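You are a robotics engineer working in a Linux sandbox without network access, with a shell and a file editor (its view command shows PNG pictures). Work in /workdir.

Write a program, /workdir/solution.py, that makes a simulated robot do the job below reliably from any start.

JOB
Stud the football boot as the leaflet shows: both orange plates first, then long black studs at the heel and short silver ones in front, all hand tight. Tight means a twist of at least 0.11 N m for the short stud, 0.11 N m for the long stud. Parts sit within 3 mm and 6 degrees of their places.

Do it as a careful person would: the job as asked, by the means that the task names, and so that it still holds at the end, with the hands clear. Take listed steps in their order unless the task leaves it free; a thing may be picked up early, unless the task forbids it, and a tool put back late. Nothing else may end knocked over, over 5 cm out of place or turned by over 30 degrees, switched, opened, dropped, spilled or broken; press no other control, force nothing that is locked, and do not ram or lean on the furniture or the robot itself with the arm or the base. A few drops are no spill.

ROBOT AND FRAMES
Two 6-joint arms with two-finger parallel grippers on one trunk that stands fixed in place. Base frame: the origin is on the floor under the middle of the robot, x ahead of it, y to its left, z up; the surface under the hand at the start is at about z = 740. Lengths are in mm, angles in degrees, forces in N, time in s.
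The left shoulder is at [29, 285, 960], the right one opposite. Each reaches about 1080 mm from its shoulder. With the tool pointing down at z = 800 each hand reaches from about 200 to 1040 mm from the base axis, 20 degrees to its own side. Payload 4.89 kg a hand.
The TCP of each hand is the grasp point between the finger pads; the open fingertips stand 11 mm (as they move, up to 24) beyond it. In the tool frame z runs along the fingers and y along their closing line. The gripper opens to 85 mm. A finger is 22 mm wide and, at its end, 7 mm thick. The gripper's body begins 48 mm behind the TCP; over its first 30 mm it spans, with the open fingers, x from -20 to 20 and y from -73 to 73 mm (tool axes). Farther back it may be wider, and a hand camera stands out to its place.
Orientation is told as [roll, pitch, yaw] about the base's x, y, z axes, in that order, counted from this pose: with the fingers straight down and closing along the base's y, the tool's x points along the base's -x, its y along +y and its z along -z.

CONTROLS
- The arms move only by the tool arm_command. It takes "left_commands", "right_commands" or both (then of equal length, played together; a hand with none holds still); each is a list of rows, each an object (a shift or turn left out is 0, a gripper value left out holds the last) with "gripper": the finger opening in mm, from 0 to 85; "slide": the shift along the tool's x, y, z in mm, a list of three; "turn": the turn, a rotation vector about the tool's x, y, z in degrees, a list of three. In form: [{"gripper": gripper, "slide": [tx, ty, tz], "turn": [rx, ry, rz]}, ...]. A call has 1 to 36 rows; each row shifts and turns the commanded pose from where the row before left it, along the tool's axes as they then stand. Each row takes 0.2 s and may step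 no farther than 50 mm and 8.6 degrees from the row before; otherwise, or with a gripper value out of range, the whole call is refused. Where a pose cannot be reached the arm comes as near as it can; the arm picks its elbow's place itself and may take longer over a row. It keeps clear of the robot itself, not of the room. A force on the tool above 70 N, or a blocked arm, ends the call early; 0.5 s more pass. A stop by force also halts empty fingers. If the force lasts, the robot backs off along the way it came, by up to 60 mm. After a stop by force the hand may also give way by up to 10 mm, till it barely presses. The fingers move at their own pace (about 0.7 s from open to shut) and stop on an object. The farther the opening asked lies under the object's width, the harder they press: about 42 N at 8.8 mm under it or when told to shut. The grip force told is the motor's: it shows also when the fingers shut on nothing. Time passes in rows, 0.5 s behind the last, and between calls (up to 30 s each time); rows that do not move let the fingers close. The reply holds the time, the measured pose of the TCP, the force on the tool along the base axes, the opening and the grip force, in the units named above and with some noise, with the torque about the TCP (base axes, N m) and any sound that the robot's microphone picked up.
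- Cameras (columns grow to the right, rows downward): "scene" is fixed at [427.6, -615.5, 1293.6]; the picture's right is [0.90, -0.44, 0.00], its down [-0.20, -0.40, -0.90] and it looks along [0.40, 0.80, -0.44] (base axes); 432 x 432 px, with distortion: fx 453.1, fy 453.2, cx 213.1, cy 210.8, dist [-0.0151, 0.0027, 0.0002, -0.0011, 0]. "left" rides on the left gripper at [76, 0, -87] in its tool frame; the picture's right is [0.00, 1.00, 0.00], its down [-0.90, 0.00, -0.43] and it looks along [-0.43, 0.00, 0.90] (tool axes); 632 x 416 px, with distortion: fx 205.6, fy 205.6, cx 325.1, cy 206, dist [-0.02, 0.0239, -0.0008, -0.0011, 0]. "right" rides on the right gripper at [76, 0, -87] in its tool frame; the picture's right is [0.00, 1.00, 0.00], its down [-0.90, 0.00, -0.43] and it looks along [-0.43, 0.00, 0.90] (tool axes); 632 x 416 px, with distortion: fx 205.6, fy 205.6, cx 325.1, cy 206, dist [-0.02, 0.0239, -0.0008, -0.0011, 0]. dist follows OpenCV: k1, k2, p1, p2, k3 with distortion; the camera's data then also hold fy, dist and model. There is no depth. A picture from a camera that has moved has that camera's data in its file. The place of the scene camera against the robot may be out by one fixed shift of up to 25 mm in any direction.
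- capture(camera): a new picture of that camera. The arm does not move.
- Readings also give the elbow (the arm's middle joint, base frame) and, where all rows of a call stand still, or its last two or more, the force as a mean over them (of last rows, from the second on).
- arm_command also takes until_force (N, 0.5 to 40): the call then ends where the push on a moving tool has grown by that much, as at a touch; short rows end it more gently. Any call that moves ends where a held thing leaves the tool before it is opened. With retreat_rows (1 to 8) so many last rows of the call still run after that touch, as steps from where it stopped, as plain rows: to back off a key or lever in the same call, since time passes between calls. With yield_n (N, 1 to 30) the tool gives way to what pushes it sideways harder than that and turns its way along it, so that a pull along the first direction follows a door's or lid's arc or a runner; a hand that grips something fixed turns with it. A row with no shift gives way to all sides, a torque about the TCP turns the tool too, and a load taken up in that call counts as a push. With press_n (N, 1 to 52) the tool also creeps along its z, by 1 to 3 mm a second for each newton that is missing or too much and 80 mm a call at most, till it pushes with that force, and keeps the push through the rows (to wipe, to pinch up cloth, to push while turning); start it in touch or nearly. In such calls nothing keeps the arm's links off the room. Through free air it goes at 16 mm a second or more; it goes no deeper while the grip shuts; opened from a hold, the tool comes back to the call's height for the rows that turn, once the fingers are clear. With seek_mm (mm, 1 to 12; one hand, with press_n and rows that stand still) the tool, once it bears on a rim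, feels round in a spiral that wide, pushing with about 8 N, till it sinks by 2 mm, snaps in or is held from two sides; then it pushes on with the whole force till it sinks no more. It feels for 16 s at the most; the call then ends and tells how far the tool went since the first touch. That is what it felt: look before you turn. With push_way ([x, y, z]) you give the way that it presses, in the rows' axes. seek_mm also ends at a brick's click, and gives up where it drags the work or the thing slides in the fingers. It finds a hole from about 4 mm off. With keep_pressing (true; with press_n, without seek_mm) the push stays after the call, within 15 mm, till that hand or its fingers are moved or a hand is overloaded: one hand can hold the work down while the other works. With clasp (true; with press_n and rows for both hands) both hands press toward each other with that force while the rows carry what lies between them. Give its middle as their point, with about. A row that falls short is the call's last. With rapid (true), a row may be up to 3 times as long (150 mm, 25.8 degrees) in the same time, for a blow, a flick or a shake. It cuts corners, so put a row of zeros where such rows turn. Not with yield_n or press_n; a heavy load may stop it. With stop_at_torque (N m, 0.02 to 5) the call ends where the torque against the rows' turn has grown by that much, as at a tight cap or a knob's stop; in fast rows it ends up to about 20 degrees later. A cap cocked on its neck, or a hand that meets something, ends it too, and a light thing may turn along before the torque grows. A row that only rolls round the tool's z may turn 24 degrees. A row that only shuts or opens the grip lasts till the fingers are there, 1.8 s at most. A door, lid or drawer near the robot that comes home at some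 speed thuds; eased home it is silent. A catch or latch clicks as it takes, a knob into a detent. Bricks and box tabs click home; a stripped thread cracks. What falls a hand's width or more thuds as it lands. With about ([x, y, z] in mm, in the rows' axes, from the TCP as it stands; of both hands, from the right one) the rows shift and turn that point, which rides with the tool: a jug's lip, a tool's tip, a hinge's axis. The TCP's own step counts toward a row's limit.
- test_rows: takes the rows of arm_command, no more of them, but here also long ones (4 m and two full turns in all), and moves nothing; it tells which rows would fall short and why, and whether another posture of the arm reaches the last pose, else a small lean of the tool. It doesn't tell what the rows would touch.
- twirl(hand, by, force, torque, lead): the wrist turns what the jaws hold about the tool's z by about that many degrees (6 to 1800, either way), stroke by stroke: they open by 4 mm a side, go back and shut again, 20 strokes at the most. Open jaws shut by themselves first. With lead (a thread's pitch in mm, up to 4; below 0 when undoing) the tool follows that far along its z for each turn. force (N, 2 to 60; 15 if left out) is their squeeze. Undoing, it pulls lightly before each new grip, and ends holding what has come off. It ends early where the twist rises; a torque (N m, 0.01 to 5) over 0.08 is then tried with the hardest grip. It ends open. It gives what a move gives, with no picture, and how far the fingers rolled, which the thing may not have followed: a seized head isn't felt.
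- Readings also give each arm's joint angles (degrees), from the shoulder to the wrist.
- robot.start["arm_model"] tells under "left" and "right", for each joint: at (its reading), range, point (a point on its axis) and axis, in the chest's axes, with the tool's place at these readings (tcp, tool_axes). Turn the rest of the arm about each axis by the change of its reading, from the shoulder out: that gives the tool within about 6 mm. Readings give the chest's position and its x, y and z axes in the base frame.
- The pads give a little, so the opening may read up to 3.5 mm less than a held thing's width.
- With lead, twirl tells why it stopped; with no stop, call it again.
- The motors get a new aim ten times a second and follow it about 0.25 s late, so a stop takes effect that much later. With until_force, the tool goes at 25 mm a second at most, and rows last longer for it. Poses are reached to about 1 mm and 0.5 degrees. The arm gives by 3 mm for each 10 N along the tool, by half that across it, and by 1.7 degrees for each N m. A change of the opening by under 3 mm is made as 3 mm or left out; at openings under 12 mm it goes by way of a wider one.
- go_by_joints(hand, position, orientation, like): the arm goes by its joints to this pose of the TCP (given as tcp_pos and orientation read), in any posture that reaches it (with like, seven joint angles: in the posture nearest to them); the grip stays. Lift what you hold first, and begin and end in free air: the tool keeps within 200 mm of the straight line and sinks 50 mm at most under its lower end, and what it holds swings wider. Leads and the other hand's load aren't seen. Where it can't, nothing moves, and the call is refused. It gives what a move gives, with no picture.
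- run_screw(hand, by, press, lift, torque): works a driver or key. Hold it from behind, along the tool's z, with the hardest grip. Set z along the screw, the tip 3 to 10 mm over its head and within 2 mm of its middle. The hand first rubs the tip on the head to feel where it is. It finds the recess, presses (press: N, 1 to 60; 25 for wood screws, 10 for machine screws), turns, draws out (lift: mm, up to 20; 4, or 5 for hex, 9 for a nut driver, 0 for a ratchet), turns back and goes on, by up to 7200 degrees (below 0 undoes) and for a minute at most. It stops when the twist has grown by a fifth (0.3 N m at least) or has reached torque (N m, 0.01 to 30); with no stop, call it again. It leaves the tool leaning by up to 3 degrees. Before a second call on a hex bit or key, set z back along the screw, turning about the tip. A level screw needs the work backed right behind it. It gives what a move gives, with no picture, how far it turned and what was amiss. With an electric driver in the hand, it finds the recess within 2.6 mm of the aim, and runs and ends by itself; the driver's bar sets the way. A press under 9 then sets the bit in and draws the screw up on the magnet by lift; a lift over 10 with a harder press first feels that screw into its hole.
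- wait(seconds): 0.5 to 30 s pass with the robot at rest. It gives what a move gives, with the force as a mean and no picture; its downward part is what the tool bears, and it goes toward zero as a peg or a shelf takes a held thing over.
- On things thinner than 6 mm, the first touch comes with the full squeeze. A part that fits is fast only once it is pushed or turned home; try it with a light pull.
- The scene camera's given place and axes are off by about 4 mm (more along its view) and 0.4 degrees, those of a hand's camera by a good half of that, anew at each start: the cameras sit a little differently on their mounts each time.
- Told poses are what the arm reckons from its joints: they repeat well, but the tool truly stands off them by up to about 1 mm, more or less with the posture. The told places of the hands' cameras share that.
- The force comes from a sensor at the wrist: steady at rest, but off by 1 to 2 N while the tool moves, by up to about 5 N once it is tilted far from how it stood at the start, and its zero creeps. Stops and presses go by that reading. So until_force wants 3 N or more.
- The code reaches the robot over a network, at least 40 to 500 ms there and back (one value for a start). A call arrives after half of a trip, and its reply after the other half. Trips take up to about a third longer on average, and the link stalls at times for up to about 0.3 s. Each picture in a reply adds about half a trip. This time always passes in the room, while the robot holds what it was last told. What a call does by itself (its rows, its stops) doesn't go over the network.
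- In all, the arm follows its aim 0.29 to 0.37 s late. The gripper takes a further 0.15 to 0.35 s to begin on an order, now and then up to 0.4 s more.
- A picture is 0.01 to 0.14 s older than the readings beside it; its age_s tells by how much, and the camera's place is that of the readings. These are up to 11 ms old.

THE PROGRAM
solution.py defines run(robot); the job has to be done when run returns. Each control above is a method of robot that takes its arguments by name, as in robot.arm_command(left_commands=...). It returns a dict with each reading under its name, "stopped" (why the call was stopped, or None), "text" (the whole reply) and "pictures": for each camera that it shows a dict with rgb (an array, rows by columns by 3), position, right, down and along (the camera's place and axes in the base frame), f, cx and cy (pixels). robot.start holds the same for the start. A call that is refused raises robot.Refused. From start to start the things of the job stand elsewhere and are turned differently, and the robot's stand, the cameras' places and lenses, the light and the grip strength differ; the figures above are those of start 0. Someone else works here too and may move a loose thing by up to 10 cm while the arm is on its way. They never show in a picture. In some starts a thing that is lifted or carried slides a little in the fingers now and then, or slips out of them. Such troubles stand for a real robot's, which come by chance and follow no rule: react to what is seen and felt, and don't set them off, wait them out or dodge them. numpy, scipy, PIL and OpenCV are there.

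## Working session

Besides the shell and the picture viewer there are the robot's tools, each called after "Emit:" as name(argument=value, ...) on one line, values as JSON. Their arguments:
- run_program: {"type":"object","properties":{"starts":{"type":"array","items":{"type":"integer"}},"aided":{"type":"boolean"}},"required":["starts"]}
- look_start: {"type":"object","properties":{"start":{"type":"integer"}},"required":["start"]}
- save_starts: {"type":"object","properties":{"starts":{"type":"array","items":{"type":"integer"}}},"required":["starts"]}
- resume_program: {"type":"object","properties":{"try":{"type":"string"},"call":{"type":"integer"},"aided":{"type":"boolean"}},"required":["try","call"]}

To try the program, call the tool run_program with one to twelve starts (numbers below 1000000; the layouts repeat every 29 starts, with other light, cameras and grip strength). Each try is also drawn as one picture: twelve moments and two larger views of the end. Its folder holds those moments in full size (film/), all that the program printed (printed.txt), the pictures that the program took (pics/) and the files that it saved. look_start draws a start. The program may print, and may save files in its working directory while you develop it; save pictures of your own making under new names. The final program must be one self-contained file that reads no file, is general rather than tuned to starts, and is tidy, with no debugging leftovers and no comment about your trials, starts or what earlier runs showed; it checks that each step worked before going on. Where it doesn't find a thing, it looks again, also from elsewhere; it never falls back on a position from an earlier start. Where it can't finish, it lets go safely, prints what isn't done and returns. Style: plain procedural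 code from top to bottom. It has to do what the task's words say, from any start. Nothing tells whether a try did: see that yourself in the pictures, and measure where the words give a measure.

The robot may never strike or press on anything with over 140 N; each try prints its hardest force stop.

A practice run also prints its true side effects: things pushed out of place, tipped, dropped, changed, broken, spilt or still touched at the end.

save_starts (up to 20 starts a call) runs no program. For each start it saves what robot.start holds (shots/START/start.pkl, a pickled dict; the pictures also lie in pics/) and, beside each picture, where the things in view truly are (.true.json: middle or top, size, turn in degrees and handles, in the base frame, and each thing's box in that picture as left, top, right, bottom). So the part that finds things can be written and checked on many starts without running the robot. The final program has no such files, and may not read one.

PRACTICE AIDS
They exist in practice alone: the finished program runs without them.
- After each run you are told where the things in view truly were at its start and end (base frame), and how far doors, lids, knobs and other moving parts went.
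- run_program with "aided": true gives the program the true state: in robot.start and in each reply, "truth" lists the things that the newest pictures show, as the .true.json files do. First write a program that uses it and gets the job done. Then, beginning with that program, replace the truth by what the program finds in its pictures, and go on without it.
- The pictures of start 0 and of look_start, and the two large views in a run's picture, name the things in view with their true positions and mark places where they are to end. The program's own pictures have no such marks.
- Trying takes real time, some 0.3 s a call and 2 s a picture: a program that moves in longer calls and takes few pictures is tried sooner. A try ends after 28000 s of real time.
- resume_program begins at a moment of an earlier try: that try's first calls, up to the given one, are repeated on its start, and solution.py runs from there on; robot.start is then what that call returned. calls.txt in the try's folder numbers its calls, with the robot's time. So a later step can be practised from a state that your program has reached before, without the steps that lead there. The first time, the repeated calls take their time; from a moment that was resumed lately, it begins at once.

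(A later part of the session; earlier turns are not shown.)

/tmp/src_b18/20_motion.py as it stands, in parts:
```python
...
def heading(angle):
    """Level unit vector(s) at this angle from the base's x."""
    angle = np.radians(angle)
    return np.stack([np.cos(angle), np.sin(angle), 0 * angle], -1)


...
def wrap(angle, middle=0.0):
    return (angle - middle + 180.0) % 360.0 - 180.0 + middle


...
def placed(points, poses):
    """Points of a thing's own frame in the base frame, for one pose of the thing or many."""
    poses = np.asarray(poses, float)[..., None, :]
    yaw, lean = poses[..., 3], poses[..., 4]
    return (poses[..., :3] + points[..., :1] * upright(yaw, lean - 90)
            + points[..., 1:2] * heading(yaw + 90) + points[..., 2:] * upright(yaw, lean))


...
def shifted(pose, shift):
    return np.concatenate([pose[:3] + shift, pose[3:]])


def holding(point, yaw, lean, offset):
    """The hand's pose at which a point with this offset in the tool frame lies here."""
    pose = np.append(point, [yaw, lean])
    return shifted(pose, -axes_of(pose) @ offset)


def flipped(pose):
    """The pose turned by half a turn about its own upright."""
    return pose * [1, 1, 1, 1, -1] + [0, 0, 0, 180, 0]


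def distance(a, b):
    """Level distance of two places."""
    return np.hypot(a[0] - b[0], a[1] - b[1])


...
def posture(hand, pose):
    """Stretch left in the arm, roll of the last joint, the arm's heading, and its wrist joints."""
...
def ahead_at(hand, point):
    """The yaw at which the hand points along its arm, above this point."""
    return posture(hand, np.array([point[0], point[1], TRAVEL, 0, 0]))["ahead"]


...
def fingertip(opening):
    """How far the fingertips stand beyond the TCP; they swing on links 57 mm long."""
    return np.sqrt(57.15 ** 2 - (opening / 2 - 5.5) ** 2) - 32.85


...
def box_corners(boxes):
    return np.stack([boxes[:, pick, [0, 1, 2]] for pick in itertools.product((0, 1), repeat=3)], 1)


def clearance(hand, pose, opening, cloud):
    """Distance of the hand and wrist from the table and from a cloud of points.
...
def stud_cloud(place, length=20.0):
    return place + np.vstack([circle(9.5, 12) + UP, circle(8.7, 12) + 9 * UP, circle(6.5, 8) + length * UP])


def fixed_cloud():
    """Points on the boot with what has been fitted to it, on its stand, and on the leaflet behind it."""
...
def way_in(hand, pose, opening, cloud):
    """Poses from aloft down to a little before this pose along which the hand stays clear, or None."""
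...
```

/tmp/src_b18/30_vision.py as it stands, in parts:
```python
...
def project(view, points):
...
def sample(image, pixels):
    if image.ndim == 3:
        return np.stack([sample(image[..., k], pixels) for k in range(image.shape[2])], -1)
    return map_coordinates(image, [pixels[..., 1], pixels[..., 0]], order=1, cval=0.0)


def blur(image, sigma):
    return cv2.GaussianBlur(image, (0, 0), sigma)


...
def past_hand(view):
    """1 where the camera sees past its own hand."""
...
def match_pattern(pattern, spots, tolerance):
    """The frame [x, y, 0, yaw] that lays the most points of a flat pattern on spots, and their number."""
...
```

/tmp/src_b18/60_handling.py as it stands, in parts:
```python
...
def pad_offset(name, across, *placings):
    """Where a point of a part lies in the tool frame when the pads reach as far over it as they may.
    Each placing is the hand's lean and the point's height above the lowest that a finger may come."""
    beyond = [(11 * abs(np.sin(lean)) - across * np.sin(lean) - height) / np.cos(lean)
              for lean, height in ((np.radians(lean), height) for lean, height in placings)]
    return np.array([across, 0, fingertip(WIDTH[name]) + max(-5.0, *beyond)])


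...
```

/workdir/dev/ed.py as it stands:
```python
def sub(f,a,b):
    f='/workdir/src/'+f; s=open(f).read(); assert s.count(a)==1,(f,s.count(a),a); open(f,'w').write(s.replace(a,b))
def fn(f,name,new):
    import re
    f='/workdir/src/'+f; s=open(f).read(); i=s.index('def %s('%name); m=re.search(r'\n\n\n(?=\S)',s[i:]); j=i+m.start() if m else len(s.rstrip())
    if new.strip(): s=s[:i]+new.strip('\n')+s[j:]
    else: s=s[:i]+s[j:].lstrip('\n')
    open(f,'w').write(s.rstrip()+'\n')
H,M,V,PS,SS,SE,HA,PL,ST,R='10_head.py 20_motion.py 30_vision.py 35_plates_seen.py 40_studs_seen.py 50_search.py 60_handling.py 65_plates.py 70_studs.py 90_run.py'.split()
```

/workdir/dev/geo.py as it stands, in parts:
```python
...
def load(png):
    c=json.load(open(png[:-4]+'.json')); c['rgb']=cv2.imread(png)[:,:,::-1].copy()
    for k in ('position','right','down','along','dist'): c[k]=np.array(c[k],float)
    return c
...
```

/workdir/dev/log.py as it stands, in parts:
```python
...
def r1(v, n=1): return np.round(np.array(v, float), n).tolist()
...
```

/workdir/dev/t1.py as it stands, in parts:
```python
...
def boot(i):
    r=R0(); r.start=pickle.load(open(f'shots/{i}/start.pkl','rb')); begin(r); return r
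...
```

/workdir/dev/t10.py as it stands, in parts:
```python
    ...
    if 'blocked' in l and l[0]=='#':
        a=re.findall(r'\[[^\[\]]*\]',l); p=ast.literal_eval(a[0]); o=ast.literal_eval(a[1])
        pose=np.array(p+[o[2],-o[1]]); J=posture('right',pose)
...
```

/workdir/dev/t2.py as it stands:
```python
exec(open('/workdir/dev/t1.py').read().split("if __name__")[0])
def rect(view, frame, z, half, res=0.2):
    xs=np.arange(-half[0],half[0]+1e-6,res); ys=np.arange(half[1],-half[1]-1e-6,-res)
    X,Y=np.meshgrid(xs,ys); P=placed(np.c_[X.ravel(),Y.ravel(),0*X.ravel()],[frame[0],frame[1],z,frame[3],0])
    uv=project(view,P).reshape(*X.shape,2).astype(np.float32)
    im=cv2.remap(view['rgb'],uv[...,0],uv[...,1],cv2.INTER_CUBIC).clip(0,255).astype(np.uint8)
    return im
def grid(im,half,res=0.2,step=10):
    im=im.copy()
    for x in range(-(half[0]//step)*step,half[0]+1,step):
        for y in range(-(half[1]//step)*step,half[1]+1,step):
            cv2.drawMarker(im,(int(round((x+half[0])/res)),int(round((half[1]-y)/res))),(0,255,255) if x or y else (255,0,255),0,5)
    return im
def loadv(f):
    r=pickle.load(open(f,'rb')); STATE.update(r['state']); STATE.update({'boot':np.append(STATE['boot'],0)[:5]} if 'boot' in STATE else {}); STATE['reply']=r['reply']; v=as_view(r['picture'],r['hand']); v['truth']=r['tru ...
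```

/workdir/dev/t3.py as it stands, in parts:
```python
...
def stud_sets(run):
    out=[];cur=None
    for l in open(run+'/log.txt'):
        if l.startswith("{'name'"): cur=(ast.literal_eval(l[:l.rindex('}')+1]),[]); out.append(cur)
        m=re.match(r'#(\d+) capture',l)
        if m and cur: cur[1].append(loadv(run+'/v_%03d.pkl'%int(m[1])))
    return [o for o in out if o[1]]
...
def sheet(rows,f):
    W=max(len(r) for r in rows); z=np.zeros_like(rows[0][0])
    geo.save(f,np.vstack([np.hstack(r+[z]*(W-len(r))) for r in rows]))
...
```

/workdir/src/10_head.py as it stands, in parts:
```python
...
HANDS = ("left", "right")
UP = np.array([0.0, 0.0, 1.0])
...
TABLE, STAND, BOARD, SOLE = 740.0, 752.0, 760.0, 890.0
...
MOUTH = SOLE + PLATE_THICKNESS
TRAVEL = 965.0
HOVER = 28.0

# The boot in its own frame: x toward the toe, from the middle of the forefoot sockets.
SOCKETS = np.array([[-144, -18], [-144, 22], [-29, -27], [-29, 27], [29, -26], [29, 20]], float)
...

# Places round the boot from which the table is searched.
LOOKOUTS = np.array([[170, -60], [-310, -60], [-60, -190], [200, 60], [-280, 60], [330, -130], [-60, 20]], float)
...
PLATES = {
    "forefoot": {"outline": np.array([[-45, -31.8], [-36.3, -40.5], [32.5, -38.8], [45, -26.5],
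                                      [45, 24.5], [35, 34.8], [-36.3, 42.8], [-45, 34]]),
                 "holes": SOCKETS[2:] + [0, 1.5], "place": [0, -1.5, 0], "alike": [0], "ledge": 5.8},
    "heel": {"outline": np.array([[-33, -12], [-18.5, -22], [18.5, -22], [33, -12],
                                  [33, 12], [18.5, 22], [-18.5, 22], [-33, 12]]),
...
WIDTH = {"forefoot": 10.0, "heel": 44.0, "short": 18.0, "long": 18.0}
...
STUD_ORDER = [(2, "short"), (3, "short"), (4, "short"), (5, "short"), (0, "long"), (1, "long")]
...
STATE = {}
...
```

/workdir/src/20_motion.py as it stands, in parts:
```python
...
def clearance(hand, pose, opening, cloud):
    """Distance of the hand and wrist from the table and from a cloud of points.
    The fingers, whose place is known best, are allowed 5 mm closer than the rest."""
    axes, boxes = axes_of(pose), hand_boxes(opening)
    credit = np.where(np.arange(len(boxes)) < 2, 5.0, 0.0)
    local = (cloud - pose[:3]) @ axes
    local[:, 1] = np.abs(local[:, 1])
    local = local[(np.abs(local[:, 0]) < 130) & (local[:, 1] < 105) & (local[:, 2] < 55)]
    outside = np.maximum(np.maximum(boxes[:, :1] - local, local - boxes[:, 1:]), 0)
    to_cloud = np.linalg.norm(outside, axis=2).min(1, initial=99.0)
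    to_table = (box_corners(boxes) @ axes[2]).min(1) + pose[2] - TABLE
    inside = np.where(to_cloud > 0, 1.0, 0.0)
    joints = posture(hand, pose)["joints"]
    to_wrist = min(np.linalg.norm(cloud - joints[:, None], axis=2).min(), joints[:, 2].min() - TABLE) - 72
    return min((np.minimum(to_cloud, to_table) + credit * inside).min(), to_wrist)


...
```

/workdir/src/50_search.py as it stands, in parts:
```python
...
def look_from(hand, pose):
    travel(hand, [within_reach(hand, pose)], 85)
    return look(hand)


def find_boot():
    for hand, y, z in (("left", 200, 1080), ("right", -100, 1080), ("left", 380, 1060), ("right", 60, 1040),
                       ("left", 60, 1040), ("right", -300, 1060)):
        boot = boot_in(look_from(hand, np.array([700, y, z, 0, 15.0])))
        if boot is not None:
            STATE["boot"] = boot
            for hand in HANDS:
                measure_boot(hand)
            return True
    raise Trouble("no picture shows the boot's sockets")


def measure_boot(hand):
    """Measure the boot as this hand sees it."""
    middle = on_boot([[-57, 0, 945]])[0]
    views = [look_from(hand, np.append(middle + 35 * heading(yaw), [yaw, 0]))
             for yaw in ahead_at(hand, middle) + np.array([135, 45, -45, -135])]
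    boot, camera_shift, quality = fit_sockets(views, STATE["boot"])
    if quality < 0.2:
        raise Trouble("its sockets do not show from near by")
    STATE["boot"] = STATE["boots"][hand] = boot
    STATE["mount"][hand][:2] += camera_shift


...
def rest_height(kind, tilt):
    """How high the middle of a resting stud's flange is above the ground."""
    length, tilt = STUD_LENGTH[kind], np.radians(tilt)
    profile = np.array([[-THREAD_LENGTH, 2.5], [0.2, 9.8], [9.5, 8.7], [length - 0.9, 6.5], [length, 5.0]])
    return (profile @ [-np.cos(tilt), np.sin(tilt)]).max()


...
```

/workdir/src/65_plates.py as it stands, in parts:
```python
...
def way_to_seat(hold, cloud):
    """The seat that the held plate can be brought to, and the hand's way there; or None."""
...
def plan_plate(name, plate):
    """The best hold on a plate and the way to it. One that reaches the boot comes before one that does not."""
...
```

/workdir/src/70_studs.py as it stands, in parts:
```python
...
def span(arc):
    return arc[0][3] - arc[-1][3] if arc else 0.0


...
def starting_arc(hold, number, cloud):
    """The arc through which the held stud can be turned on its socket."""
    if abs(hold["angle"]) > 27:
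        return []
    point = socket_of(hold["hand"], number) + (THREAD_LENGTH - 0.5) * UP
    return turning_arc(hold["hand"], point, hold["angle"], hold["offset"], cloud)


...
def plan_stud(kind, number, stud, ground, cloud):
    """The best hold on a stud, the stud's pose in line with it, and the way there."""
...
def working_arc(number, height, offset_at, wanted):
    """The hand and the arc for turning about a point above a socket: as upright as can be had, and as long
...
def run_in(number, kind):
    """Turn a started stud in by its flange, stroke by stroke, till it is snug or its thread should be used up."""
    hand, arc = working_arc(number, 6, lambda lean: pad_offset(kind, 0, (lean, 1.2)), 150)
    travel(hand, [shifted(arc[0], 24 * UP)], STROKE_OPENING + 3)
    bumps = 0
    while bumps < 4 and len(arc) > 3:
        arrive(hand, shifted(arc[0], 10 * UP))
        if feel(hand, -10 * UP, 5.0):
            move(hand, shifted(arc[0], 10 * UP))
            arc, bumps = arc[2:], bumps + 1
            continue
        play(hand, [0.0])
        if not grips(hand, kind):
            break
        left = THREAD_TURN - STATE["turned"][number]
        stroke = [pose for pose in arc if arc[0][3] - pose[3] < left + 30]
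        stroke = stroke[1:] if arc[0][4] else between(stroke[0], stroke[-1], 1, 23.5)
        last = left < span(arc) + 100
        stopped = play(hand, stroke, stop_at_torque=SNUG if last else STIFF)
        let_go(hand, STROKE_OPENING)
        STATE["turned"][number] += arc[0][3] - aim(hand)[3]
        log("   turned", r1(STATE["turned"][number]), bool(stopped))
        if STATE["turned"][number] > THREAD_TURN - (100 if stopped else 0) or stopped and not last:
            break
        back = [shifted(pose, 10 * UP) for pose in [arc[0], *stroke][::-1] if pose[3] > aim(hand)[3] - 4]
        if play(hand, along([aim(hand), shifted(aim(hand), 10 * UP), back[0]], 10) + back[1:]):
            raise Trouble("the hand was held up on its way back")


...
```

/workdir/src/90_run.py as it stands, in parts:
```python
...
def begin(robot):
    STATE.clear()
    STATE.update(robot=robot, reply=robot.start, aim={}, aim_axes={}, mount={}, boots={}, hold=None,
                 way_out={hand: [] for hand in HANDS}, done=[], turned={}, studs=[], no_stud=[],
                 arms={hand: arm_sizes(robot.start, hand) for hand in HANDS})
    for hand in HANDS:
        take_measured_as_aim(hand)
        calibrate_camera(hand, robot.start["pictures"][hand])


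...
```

```bash
cd /workdir; cp -r src /tmp/src_b23; cat dev/t1.py | head -30; sed -n 60,100p dev/t3.py; cat dev/t9.py | head -40; python3 -c "
import pickle,json
b=pickle.load(open('dev/boots.pkl','rb')); print(type(b)); print(b[0])
print(open('shots/16/pics/000_left.true.json').read()[:900])"
```

```text
import sys,pickle,time; sys.path.insert(0,'dev')
import glob
exec(''.join(open(f).read() for f in sorted(glob.glob('src/*.py'))))
import geo
log=lambda *a: print(*a)
r1=lambda v,n=1: np.round(np.array(v,float),n).tolist()
np.set_printoptions(precision=2,suppress=True,linewidth=170)
class R0: pass
def boot(i):
    r=R0(); r.start=pickle.load(open(f'shots/{i}/start.pkl','rb')); begin(r); return r
def oldview(png,hand,gap=85.1):
    c=geo.load(png); s=STATE['robot'].start; c0=s['pictures'][hand]
    R=Rotation.from_euler('xyz',s[hand+'_orientation'],degrees=True).as_matrix()@DOWN_AXES
    Rt=geo.Rc(c).T@geo.Rc(c0)@R; N=np.array([76,0,-87.]); p=c['position']-(c0['position']-s[hand+'_tcp_pos']-R@N)-Rt@N
    STATE['reply']={hand+'_tcp_pos':p,hand+'_orientation':Rotation.from_matrix(Rt@DOWN_AXES).as_euler('xyz',degrees=True),hand+'_finger_gap':gap}
    return as_view(c,hand)
if __name__=='__main__':
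    t=time.time(); boot(0); print(time.time()-t,STATE['arms'],STATE['mount'],STATE['aim'])
    print(posture('right',np.array([834.9,41.1,920.7,0,0])),posture('right',np.array([810,-40,923,-157.2,0]))['roll'],posture('left',aim('left'))['roll'])
    vs=[oldview(f'runs/005_start0/pics/{n:03d}_right.png','right') for n in (3,8,11,13,15,18,20,23)]
    for v in vs:
        t=time.time(); f=find_boot([v]); print(v['tcp'],f, None if f is None else (fit_sockets([v],f)[1],placed(at_height(SOCKETS,895),f)[4]),time.time()-t)
    ims=[(v['rgb']*(.5+.5*past_hand(v)[...,None])).clip(0,255).astype(np.uint8) for v in (vs[3],oldview('runs/005_start0/pics/028_right.png','right',40.3))]
    ims=[(255*(i/255)**.6).astype(np.uint8) for i in ims]
    geo.save('v/a.png',np.hstack(ims))
exec(open('/workdir/dev/t3.py').read())
for r in sorted(glob.glob('runs/013_*')):
    sets=stud_sets(r); ov=loadv(r+'/v_014.pkl'); B=STATE['boot']
    STATE.update(done=[],turned={},boots={h:B for h in HANDS},overview=ov,); STATE["studs"]=[m for s,k,m in stud_spots(ov,BOARD) if s>27]
    print(r,B)
    po=loadv(r+'/v_007.pkl'); STATE['boot']=B
    for name in PLATES:
        p=fit_plate([po],name,plate_spots(po,name)[0],[2,2,0,3,0])[0]; p[2]=760; STATE['overview']=po
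        t0=time.time(); h,w=plan_plate(name,p); print('  ',name,h,bool(way_to_seat(h,fixed_cloud())),'%.1fs'%(time.time()-t0))
    STATE['done']=['forefoot','heel']; STATE['overview']=ov
    print('   strokes',[(h,round(span(a)),a[0][4]) for n in range(6) for h,a in [stroke_arc(n)]])
    for t,vs in sets:
        kind=t['name'].split()[0]; close_views=lambda *a: vs; t0=time.time()
        f=inspect_stud(ov,kind,np.array(t['centre']))
        if f:
            h,p,w=plan_stud(kind,5 if kind=='short' else 0,*f); print('      ->',f[1],h,round(span(starting_arc(h,5 if kind=='short' else 0,fixed_cloud()))),'%.1fs'%(time.time()-t0))
    print('   free',np.array(free_places()[:2]).tolist())
<class 'dict'>
[[821.96174626 131.08211715]
 [861.94615035 129.96523327]
 [812.05331743  16.31403344]
 [866.03226295  14.8062402 ]
 [812.43305601 -41.71919669]
 [858.41512071 -43.00361315]]
{"time_s": 0.0, "things": [{"name": "forefoot plate", "centre": [789.0, 261.0, 768.0], "size": [90.0, 83.0, 16.0], "yaw": -82.0, "tilt": 0, "foot_top_z": [760.0, 776.0], "box": [287, 208, 330, 240]}, {"name": "heel plate", "centre": [891.0, 276.0, 762.0], "size": [44.0, 66.0, 5.0], "yaw": -82.0, "tilt": 0, "foot_top_z": [760.0, 765.0], "box": [306, 248, 325, 270]}, {"name": "short stud", "centre": [773.0, -121.0, 765.0], "size": [19.0, 19.0, 19.0], "yaw": -89.0, "tilt": 0, "foot_top_z": [756.0, 775.0], "box": [137, 216, 149, 224]}, {"name": "short stud", "centre": [775.0, -221.0, 765.0], "size": [19.0, 19.0, 19.0], "yaw": -89.0, "tilt": 0, "foot_top_z": [756.0, 775.0], "box": [90, 216, 105, 225]}, {"name": "short stud", "centre": [827.0, -120.0, 765.0], "size": [19.0, 19.0, 19.0], "yaw": -89.0, "tilt": 0, "foot_top_z": [756.0, 775.0], "box": [147, 235, 158, 244]}, {"name": "short stud", 
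```

```bash
cd /workdir; cat > /tmp/e1.py <<'EOF'
exec(open('/workdir/dev/ed.py').read())
sub(H,'''# Places round the boot from which''','''# The two walls of the corner in which the boot stands: the heading toward each, and its distance.
WALLS = np.array([[45, 393], [135, 467]], float)

# Places round the boot from which''')
sub(H,'''TRAVEL = 965.0
HOVER = 28.0
''','''TRAVEL = 965.0
HOVER = 28.0
WRIST_RADIUS = 72.0
''')
fn(M,'within_reach','''
def wall_gaps(points):
    """How far the nearest of these points is from each wall."""
    return STATE["wall_distances"] - (points @ STATE["wall_normals"].T).max(0)


def within_reach(hand, pose):
    """The pose, drawn in as far as the arm's length and the walls ask."""
    for _ in range(4):
        found = posture(hand, pose)
        pose = shifted(pose, -max(0.0, 7.0 - found["slack"]) * heading(found["ahead"])
                       - np.maximum(0.0, WRIST_RADIUS + 6 - wall_gaps(found["joints"])) @ STATE["wall_normals"])
    return pose
''')
sub(M,'''    to_wrist = min(np.linalg.norm(cloud - joints[:, None], axis=2).min(), joints[:, 2].min() - TABLE) - 72
    return min((np.minimum(to_cloud, to_table) + credit * inside).min(), to_wrist)''',
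'''    to_wrist = min(np.linalg.norm(cloud - joints[:, None], axis=2).min(), joints[:, 2].min() - TABLE, *wall_gaps(joints))
    to_walls = wall_gaps(pose[:3] + np.vstack([*corners, *(corners * [1, -1, 1])]) @ axes.T) - 10
    return min(*(np.minimum(to_cloud, to_table) + credit * inside), to_wrist - WRIST_RADIUS, *to_walls)''')
sub(M,'''    to_table = (box_corners(boxes) @ axes[2]).min(1) + pose[2] - TABLE''','''    corners = box_corners(boxes)
    to_table = (corners @ axes[2]).min(1) + pose[2] - TABLE''')
sub(M,'"""Distance of the hand and wrist from the table and from a cloud of points.','"""Distance of the hand and wrist from the table, the walls and a cloud of points.')
sub(SE,'''            STATE["boot"] = boot
            for hand''','''            note_boot(boot)
            for hand''')
sub(SE,'''    STATE["boot"] = STATE["boots"][hand] = boot
''','''    note_boot(boot)
    STATE["boots"][hand] = boot
''')
sub(SE,'''def find_boot():''','''def note_boot(boot):
    normals = heading(boot[3] + WALLS[:, 0])
    STATE.update(boot=boot, wall_normals=normals, wall_distances=WALLS[:, 1] + normals @ boot[:3])


def find_boot():''')
sub(R,'''studs=[], no_stud=[],
''','''studs=[], no_stud=[],
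                 wall_normals=np.zeros((0, 3)), wall_distances=np.zeros(0),
''')
sub(ST,'''lambda lean: pad_offset(kind, 0, (lean, 1.2)), 150)''','''lambda lean: np.array([min(lean, 6), 0, fingertip(WIDTH[kind]) - 1.2 - lean / 20]), 150)''')
EOF
python3 /tmp/e1.py; sed -i "s/def loadv(f):/def loadv(f):\n    begin(R1)/; s/STATE\['reply'\]=r\['reply'\];/STATE['reply']=r['reply']; ('boot' in STATE) and note_boot(STATE['boot']);/" dev/t2.py; sed -i "s/^def loadv(f):/R1=R0(); R1.start=pickle.load(open('\/workdir\/shots\/0\/start.pkl','rb')); begin(R1); S0=dict(STATE)\ndef loadv(f):/; s/^    begin(R1)/    STATE.update(S0)/" dev/t2.py; tail -5 dev/t2.py
cat > dev/plans.py <<'EOF'
exec(open('/workdir/dev/t3.py').read())
import json
from multiprocessing import Pool
B=pickle.load(open('dev/boots.pkl','rb'))
log=lambda *a: None
def layout(i):
    boot(i); b=match_pattern(SOCKETS,np.array(B[i]),5)[0]; b[3]=-90; note_boot(b)
    STATE.update(boots={h:b for h in HANDS},overview={'hand':'left'})
    T=[]
    for cam in ('left','right','scene'):
        for t in json.load(open(f'shots/{i}/pics/000_{cam}.true.json'))['things']:
            if not any(np.allclose(t['centre'],o['centre']) for o in T): T.append(t)
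    return b,T
def board(T):
    pts=[]
    for t in T:
        if t['name']=='stud holder':
            pts+=list(placed(np.array([[x,y,0] for x in np.arange(-79,80,3.9) for y in np.arange(-54,55,4.)]),[*t['centre'][:2],760,t['yaw'],0]))
    return pts
def one(i):
    b,T=layout(i); out=['%d boot %s'%(i,r1(b[:2],0))]
    for name in PLATES:
        t=[t for t in T if name in t['name']][0]
        p=np.array([*t['centre'][:2],760,t['yaw']+(90 if name=='heel' else 0),0.])
        try:
            h,w=plan_plate(name,p); out.append('%s %s%d%s'%(name[0],h['hand'][0],h['angle'],'' if way_to_seat(h,fixed_cloud()) else ' STAGED'))
        except Trouble: out.append(name+' FAIL')
        STATE['done'].append(name)
    STATE['overview']={'hand':'right'}
    studs=[t for t in T if t['name'].endswith('stud')]
    for t in studs:
        kind=t['name'].split()[0]; ground=760 if t['centre'][2]>757 else 740
        tilt=t['tilt']; z=ground+(rest_height(kind,tilt) if tilt else 4*(ground==740))
        stud=np.array([*t['centre'][:2],z,t['yaw'],tilt],float)
        cloud=np.vstack([fixed_cloud(),*board(T),*[stud_cloud(np.array(o['centre'])-8*UP) for o in studs if o is not t]])
        try:
            h,p,w=plan_stud(kind,3 if kind=='short' else 1,stud,ground,cloud); sp=span(starting_arc(h,3 if kind=='short' else 1,fixed_cloud()))
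            out.append('%s%s %s%d%s'%(kind[0].upper(),'' if ground==760 else '~%d'%tilt,h['hand'][0],h['angle'],'' if sp>=55 else ' staged'))
        except Trouble: out.append(kind+' FAIL %s'%t['centre'])
    arcs=[]
    for n,kind in STUD_ORDER:
        try:
            h,a=stroke_plan(n,kind); STATE['done'].append(n); arcs.append('%s%d/%d'%(h[0],span(a),a[0][4]))
        except Trouble: arcs.append('FAIL')
    return ' | '.join(out)+'  ARCS '+' '.join(arcs)
stroke_plan=lambda n,kind: working_arc(n,6,lambda lean: np.array([min(lean, 6), 0, fingertip(WIDTH[kind]) - 1.2 - lean / 20]),150)
if __name__=='__main__':
    for l in Pool(int(__import__('os').cpu_count())).imap(one,[int(a) for a in sys.argv[1:]] or range(29)): print(l,flush=True)
EOF
nproc; time OMP_NUM_THREADS=1 OPENBLAS_NUM_THREADS=1 python3 dev/plans.py
```

```text
    return im
R1=R0(); R1.start=pickle.load(open('/workdir/shots/0/start.pkl','rb')); begin(R1); S0=dict(STATE)
def loadv(f):
    STATE.update(S0)
    r=pickle.load(open(f,'rb')); STATE.update(r['state']); STATE.update({'boot':np.append(STATE['boot'],0)[:5]} if 'boot' in STATE else {}); STATE['reply']=r['reply']; ('boot' in STATE) and note_boot(STATE['boot']); v=as_view(r['picture'],r['hand']); v['truth']=r['truth']; return v
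2
0 boot [839.0, -13.0] | f l0 | h l-24 STAGED | S r8 | S r8 | S~0 r8 | S r8 | L l0 | L l8  ARCS l328/0 l156/12 r328/0 r281/0 l328/0 l328/0
1 boot [839.0, 200.0] | f l0 | h l0 | S l0 | S l0 | S~0 l16 | S l0 | L l0 | L l0  ARCS l328/0 l328/0 l328/0 l328/0 l328/0 l328/0
2 boot [875.0, 89.0] | f l0 | h l0 | S l0 | S l0 | S~97 r-65 staged | S l0 | L l0 | L l8  ARCS l328/0 l156/6 l281/0 l156/24 l328/0 l328/0
3 boot [878.0, -50.0] | f r8 | h l0 | S r16 | S r16 | S r16 | S r16 | L l8 | L~100 r69 staged  ARCS r281/0 r140/30 r328/0 r156/30 l328/0 l156/12
4 boot [836.0, -10.0] | f l0 | h l0 | S r8 | S r8 | S~97 r-73 staged | S r8 | L l24 | L r0 staged  ARCS l328/0 l156/12 r328/0 r281/0 l328/0 l328/0
5 boot [842.0, -4.0] | f l0 | h l0 | S l8 | S l8 | S~0 r16 | S r8 | L l0 | L l16  ARCS l328/0 l156/12 r328/0 r281/0 l328/0 l328/0
6 boot [843.0, -15.0] | f l-8 | h l0 | S r8 | S r8 | S~0 r16 | S r8 | L l24 | L r0 staged  ARCS l328/0 l156/18 r328/0 r281/0 l328/0 l328/0
7 boot [840.0, -13.0] | f l0 | h l0 | S r8 | S r8 | S~97 r73 staged | S r8 | L l0 | L l16  ARCS l328/0 l156/12 r328/0 r281/0 l328/0 l328/0
8 boot [803.0, -40.0] | f l0 | h l0 | S r0 | S r0 | S~0 r0 | S r0 | L r16 | L r16  ARCS l328/0 l328/0 r328/0 r273/0 l328/0 l328/0
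9 boot [829.0, -19.0] | f l0 | h l0 | S r8 | S r8 | S r8 | S r8 | L r24 | L r24  ARCS l328/0 l156/6 r328/0 r281/0 l328/0 l328/0
10 boot [784.0, 6.0] | f l24 | h l8 | S r0 | S r0 | S r0 | S r0 | L l0 | L l8  ARCS l328/0 l328/0 r328/0 l328/0 l328/0 l328/0
11 boot [863.0, -138.0] | f r0 | h l-8 | S r8 | S r0 | S r32 staged | S r0 | L r16 | L~29 r-33 staged  ARCS r328/0 r328/0 r328/0 r265/0 l328/0 l140/24
12 boot [838.0, 201.0] | f l0 | h l0 | S l0 | S l16 | S~0 l24 | S l16 | L l8 | L l24  ARCS l328/0 l328/0 l328/0 l328/0 l328/0 l328/0
13 boot [838.0, 61.0] | f l0 | h l0 | S l8 | S l16 | S~0 r24 | S r24 | L l8 | L r0 staged  ARCS l328/0 l328/0 r328/0 l328/0 l328/0 l328/0
14 boot [838.0, 160.0] | forefoot FAIL | heel FAIL | S l0 | S l8 | S~0 l0 | S l8 | L l0 | L l16  ARCS l328/0 l328/0 l328/0 l328/0 l328/0 l328/0
15 boot [843.0, 136.0] | f l0 | h l-16 | S l0 | S l0 | S~0 r16 staged | S l0 | L l0 | L l0  ARCS l328/0 l328/0 l281/0 l328/0 l328/0 l328/0
16 boot [855.0, 47.0] | f l8 | heel FAIL | S l0 | S l16 | S l8 | S l16 | L l8 | L l24  ARCS l328/0 l328/0 r328/0 l156/24 l328/0 l328/0
17 boot [882.0, 19.0] | f l-16 | h l0 | S l16 | S l16 | S~97 r121 staged | S l16 | L l0 | L l8  ARCS l328/0 l140/24 r140/6 r132/30 l328/0 l328/0
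18 boot [836.0, -8.0] | f l0 | h l0 | S l0 | S r8 | S~0 r8 | S r8 | L l8 | L r0 staged  ARCS l328/0 l156/6 r328/0 r281/0 l328/0 l328/0
19 boot [868.0, -66.0] | f l24 | h l0 | S r8 | S r8 | S~0 r16 | S r8 | L l8 | L r24  ARCS r281/0 r140/18 r328/0 r273/0 l328/0 l156/6
20 boot [839.0, -77.0] | f r0 | h l0 | S r0 | S r0 | S r0 | S r0 | L l8 | L r16  ARCS l328/0 r328/0 r328/0 r273/0 l328/0 l328/0
21 boot [839.0, 127.0] | f l0 | h l0 | S l0 | S l0 | S~0 l24 | S l0 | L l0 | L l0  ARCS l328/0 l328/0 l281/0 l328/0 l328/0 l328/0
22 boot [806.0, -41.0] | f l0 | h l0 | S r0 | S r0 | S~0 r0 | S r0 | L l8 | L r16  ARCS l328/0 l328/0 r328/0 r273/0 l328/0 l328/0
23 boot [810.0, 13.0] | f l0 | h l0 | S r24 | S r8 | S r8 | S r8 | L l8 | L r24  ARCS l328/0 l328/0 r328/0 l328/0 l328/0 l328/0
24 boot [841.0, -80.0] | f l16 | h l0 | S r0 | S r0 | S r0 | S r0 | L r16 | L r16  ARCS l328/0 r328/0 r328/0 r273/0 l328/0 l328/0
25 boot [835.0, 199.0] | f l0 | h l0 | S l0 | S l0 | S~0 l16 | S l0 | L l0 | L l0  ARCS l328/0 l328/0 l328/0 l328/0 l328/0 l328/0
26 boot [839.0, -7.0] | f l0 | h l0 | S r8 | S r8 | S~0 r8 | S r8 | L l0 | L l16  ARCS l328/0 l156/12 r328/0 r281/0 l328/0 l328/0
27 boot [804.0, -40.0] | f l0 | h l0 | S r0 | S r0 | S r0 | S r0 | L l8 | L r16  ARCS l328/0 l328/0 r328/0 r273/0 l328/0 l328/0
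28 boot [838.0, -9.0] | f l0 | h l0 | S r8 | S r8 | S~0 r8 | S r8 | L l8 | L r0 staged  ARCS l328/0 l156/12 r328/0 r281/0 l328/0 l328/0
real	0m45.385s
user	1m26.231s
sys	0m1.114s
```

```bash
cd /workdir; python3 - <<'EOF'
s=open('dev/plans.py').read()
s=s.replace("b[3]=-90; note_boot(b)","b[3]=-90; b[:2]=[836,-12] if i==14 else [872,23] if i==16 else min(([836.3+35.36*p,-12+35.36*q] for p in (-1,0,1) for q in range(-5,8) if (p+q)%2==0),key=lambda c:distance(c,b)); note_boot(b)")
open('dev/plans.py','w').write(s)
EOF
OMP_NUM_THREADS=1 OPENBLAS_NUM_THREADS=1 python3 dev/plans.py | grep -E "FAIL|STAGED|f .-?[12][0-9]|h .-?[12][0-9]"
cat > dev/t12.py <<'EOF'
__name__='x'
exec(open('/workdir/dev/plans.py').read())
b,T=layout(16); t=[t for t in T if 'heel' in t['name']][0]; plate=np.array([*t['centre'][:2],760,t['yaw']+90,0.]); STATE['done']=['forefoot']
cloud=fixed_cloud()
for hand in HANDS:
  for part in (plate,flipped(plate)):
    for lean in range(-40,41,8):
        offset = pad_offset('heel', 4.0 * np.sign(lean), (lean, -0.8))
        pose = holding(plate[:3], wrap(part[3], ahead_at(hand, plate)), lean, offset)
        p=posture(hand,pose)
        print(hand,r1(pose),r1(p['slack']),r1(p['roll']),r1(clearance(hand,shifted(pose,1.5*UP),62,cloud)),bool(way_in(hand,shifted(pose,1.5*UP),62,cloud)))
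EOF
python3 dev/t12.py | grep left
```

```text
0 boot [836.0, -12.0] | f l0 | h l-24 STAGED | S r8 | S r8 | S~0 r8 | S l8 | L l0 | L l8  ARCS l328/0 l156/12 r328/0 r281/0 l328/0 l328/0
10 boot [801.0, 23.0] | f l24 | h l24 | S l0 | S r8 | S l0 | S l0 | L l0 | L l8  ARCS l328/0 l328/0 r328/0 l328/0 l328/0 l328/0
16 boot [872.0, 23.0] | f l8 | heel FAIL | S l8 | S l16 | S l8 | S l16 | L l8 | L l24  ARCS l328/0 l140/18 r328/0 r140/30 l328/0 l328/0
19 boot [872.0, -47.0] | f l24 | h l0 | S r16 | S r16 | S~0 r16 | S r16 | L l8 | L l24  ARCS r281/0 r124/18 r328/0 r109/6 l328/0 l164/6
24 boot [836.0, -83.0] | f l16 | h l0 | S r0 | S r0 | S r0 | S r0 | L r16 | L r16  ARCS l328/0 r328/0 r328/0 r273/0 l328/0 l328/0
left [906.3, 278.1, 784.6, 8.0, -40.0] -107.8 5.5 27.7 False
left [901.9, 277.5, 785.2, 8.0, -32.0] -69.7 6.3 21.9 False
left [897.8, 277.0, 785.2, 8.0, -24.0] -30.7 7.1 12.8 False
left [893.9, 276.4, 784.9, 8.0, -16.0] 8.6 7.7 4.6 False
left [890.3, 275.9, 784.0, 8.0, -8.0] 47.5 8.3 0.0 False
left [891.0, 276.0, 782.7, 8.0, 0.0] 81.4 8.7 0.0 False
left [891.7, 276.1, 784.0, 8.0, 8.0] 113.4 9.0 0.0 False
left [888.1, 275.6, 784.9, 8.0, 16.0] 146.8 9.1 0.0 False
left [884.2, 275.0, 785.2, 8.0, 24.0] 176.9 9.1 0.0 False
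left [880.1, 274.5, 785.2, 8.0, 32.0] 202.5 8.9 0.0 False
left [875.7, 273.9, 784.6, 8.0, 40.0] 222.5 8.4 0.0 False
left [875.7, 273.9, 784.6, -172.0, -40.0] 222.5 -171.6 0.0 False
left [880.1, 274.5, 785.2, -172.0, -32.0] 202.5 -171.1 0.0 False
left [884.2, 275.0, 785.2, -172.0, -24.0] 176.9 -170.9 0.0 False
left [888.1, 275.6, 784.9, -172.0, -16.0] 146.8 -170.9 0.0 False
left [891.7, 276.1, 784.0, -172.0, -8.0] 113.4 -171.0 0.0 False
left [891.0, 276.0, 782.7, -172.0, 0.0] 81.4 -171.3 0.0 False
left [890.3, 275.9, 784.0, -172.0, 8.0] 47.5 -171.7 0.0 False
left [893.9, 276.4, 784.9, -172.0, 16.0] 8.6 -172.3 4.6 False
left [897.8, 277.0, 785.2, -172.0, 24.0] -30.7 -172.9 12.8 False
left [901.9, 277.5, 785.2, -172.0, 32.0] -69.7 -173.7 21.9 False
left [906.3, 278.1, 784.6, -172.0, 40.0] -107.8 -174.5 27.7 False
```

```bash
cd /workdir; cat > dev/rib.py <<'EOF'
exec(open('/workdir/dev/t3.py').read())
def stat(view,plate):
    x,y=np.meshgrid(np.arange(-24,25.),np.arange(-18,19.))
    pts=placed(np.stack([x,y,0*x+10],-1).reshape(-1,3),plate)
    px=project(view,pts)
    L=np.log(sample(blur(view['rgb'].sum(2),0.7),px)).reshape(x.shape)
    seen=sample(past_hand(view),px).reshape(x.shape)>.99
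    d=(blur(L,1)-blur(L,4))[4:-4,4:-4]
    return np.sqrt((d**2).mean()),seen.mean(),L
out=[];ims=[]
for r in sorted(glob.glob('runs/018_*')+glob.glob('runs/023_*')):
    n=None;k=0
    for l in open(r+'/log.txt'):
        m=re.match(r'#(\d+) capture',l)
        if m: n=int(m[1])
        if l.startswith('   plate forefoot') and k<6:
            k+=1
            pose=np.array(ast.literal_eval(re.findall(r'\[[^\[\]]*\]',l)[1]))
            v=loadv(r+'/v_%03d.pkl'%n); T=[t for t in v['truth'] if 'forefoot' in t['name']]
            if not T or distance(T[0]['centre'],pose)>15: continue
            s,seen,L=stat(v,pose)
            out.append((T[0]['tilt']>90,round(v['tcp'][2]-pose[2])>150,round(s,4),round(seen,2),r[-3:],n,T[0]['tilt'],T[0]['centre'],r1(pose)))
            if out[-1][1]:
                im=cv2.resize(np.clip(128+300*(L-np.median(L)),0,255).astype(np.uint8),None,fx=2.5,fy=2.5); cv2.putText(im,'%s %d'%(r[-3:],T[0]['tilt']),(2,10),0,.35,255); ims.append(np.dstack([im]*3))
for o in sorted(out):
    if o[0] or o[1]: print(*o)
print([float(o[2]) for o in sorted(out) if not o[0] and not o[1]])
sheet([ims[i:i+10] for i in range(0,len(ims),10)],'v/a.png')
EOF
python3 dev/rib.py
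```

```text
False True 0.037 1.0 t88 33 0 [812.0, 530.0, 768.0] [810.8, 531.3, 758.2, 252.8, -1.5]
False True 0.0394 1.0 101 69 0 [806.0, 279.0, 768.0] [803.5, 279.4, 760.2, -61.6, 0.5]
False True 0.0404 1.0 101 33 0 [811.0, 275.0, 768.0] [809.5, 274.9, 759.2, -70.1, 1.5]
False True 0.041 1.0 t97 33 0 [725.0, 183.0, 768.0] [723.1, 181.7, 756.8, -61.6, 4.0]
False True 0.0428 1.0 101 51 0 [811.0, 279.0, 768.0] [808.4, 279.1, 760.5, -64.3, -0.5]
False True 0.0442 1.0 t95 33 0 [765.0, 297.0, 768.0] [764.8, 299.0, 759.2, 231.5, -0.5]
False True 0.0484 1.0 t99 33 0 [744.0, 488.0, 768.0] [741.9, 489.0, 761.0, -89.3, 2.0]
False True 0.0485 1.0 100 33 0 [677.0, 328.0, 768.0] [675.6, 329.0, 760.9, -58.3, -0.2]
False True 0.0485 1.0 109 33 0 [797.0, 260.0, 768.0] [795.1, 260.2, 762.0, -84.4, 0.5]
False True 0.0501 1.0 t93 33 0 [681.0, 284.0, 768.0] [681.2, 283.9, 761.2, 255.9, 0.5]
False True 0.0524 1.0 104 33 0 [707.0, 316.0, 768.0] [706.0, 316.6, 760.2, 244.9, 0.5]
False True 0.0545 1.0 t93 51 0 [684.0, 284.0, 768.0] [683.5, 283.7, 760.4, 260.0, 0.2]
False True 0.0555 1.0 108 33 0 [729.0, 417.0, 768.0] [727.9, 417.9, 760.2, 263.4, 3.0]
False True 0.06 1.0 107 33 0 [683.0, 234.0, 768.0] [682.1, 233.8, 760.2, 247.3, 0.5]
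False True 0.0609 1.0 103 33 0 [789.0, 261.0, 768.0] [788.1, 259.3, 760.5, -82.2, 3.0]
False True 0.0642 1.0 t92 33 0 [737.0, 297.0, 768.0] [734.9, 296.4, 761.8, -67.3, 0.5]
False True 0.0657 1.0 t87 33 0 [739.0, 244.0, 768.0] [738.7, 244.4, 760.2, -87.3, 3.0]
False True 0.0665 1.0 106 33 0 [781.0, 266.0, 768.0] [781.1, 265.9, 761.2, -68.8, 1.0]
False True 0.0668 1.0 t91 33 0 [828.0, 276.0, 768.0] [827.7, 274.7, 760.9, -53.3, 2.0]
False True 0.0678 1.0 102 33 0 [756.0, 366.0, 768.0] [755.1, 365.9, 759.2, -76.0, 2.5]
False True 0.0683 1.0 t94 33 0 [815.0, 283.0, 768.0] [813.9, 283.1, 761.0, -60.4, 3.0]
False True 0.073 1.0 105 47 0 [729.0, 305.0, 768.0] [728.2, 307.9, 759.2, 253.3, 0.0]
False True 0.0736 1.0 t89 33 0 [797.0, 382.0, 768.0] [795.7, 380.6, 760.9, -67.0, 1.8]
False True 0.0773 1.0 t98 33 0 [718.0, 148.0, 768.0] [716.9, 146.8, 760.8, -84.0, 1.0]
False True 0.0794 1.0 t90 33 0 [715.0, 213.0, 768.0] [714.5, 212.8, 759.9, -63.9, 0.0]
False True 0.0794 1.0 t96 33 0 [701.0, 270.0, 768.0] [699.7, 270.7, 758.8, -90.6, 2.5]
False True 0.0836 1.0 110 33 0 [679.0, 292.0, 768.0] [677.8, 293.0, 759.1, -66.3, 1.8]
True False 0.0098 0.97 t90 70 180 [587.0, 149.0, 748.0] [588.4, 148.5, 750.6, -26.3, 0.0]
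True False 0.0099 0.97 t90 56 180 [587.0, 149.0, 748.0] [587.8, 148.6, 751.4, -26.1, -0.2]
True False 0.0122 0.98 108 69 174 [779.0, 385.0, 758.0] [779.3, 385.5, 763.1, 265.1, -1.0]
True False 0.0123 0.98 108 55 174 [779.0, 385.0, 758.0] [779.3, 386.1, 764.0, 265.3, -1.5]
True True 0.0035 1.0 108 64 174 [779.0, 385.0, 758.0] [778.3, 385.7, 766.0, 260.9, 16.0]
True True 0.0043 1.0 t90 65 180 [587.0, 149.0, 748.0] [588.2, 143.8, 760.4, -28.4, 6.0]
True True 0.0044 1.0 t90 51 180 [587.0, 149.0, 748.0] [587.8, 144.1, 759.2, -28.2, 5.5]
True True 0.0047 1.0 108 50 174 [779.0, 385.0, 758.0] [778.3, 385.5, 765.2, 260.7, 16.0]
[0.04919999837875366, 0.053199999034404755, 0.06210000067949295, 0.06239999830722809, 0.06260000169277191, 0.06319999694824219, 0.06549999862909317, 0.06650000065565109, 0.06809999793767929, 0.07129999995231628, 0.07360000163316727, 0.07590000331401825, 0.07800000160932541, 0.0794999971985817, 0.08009999990463257, 0.08030000329017639, 0.08179999887943268, 0.08479999750852585, 0.08709999918937683, 0.09160000085830688, 0.09480000287294388, 0.09529999643564224, 0.09650000184774399, 0.09709999710321426, 0.10360000282526016, 0.10400000214576721, 0.10840000212192535]
```

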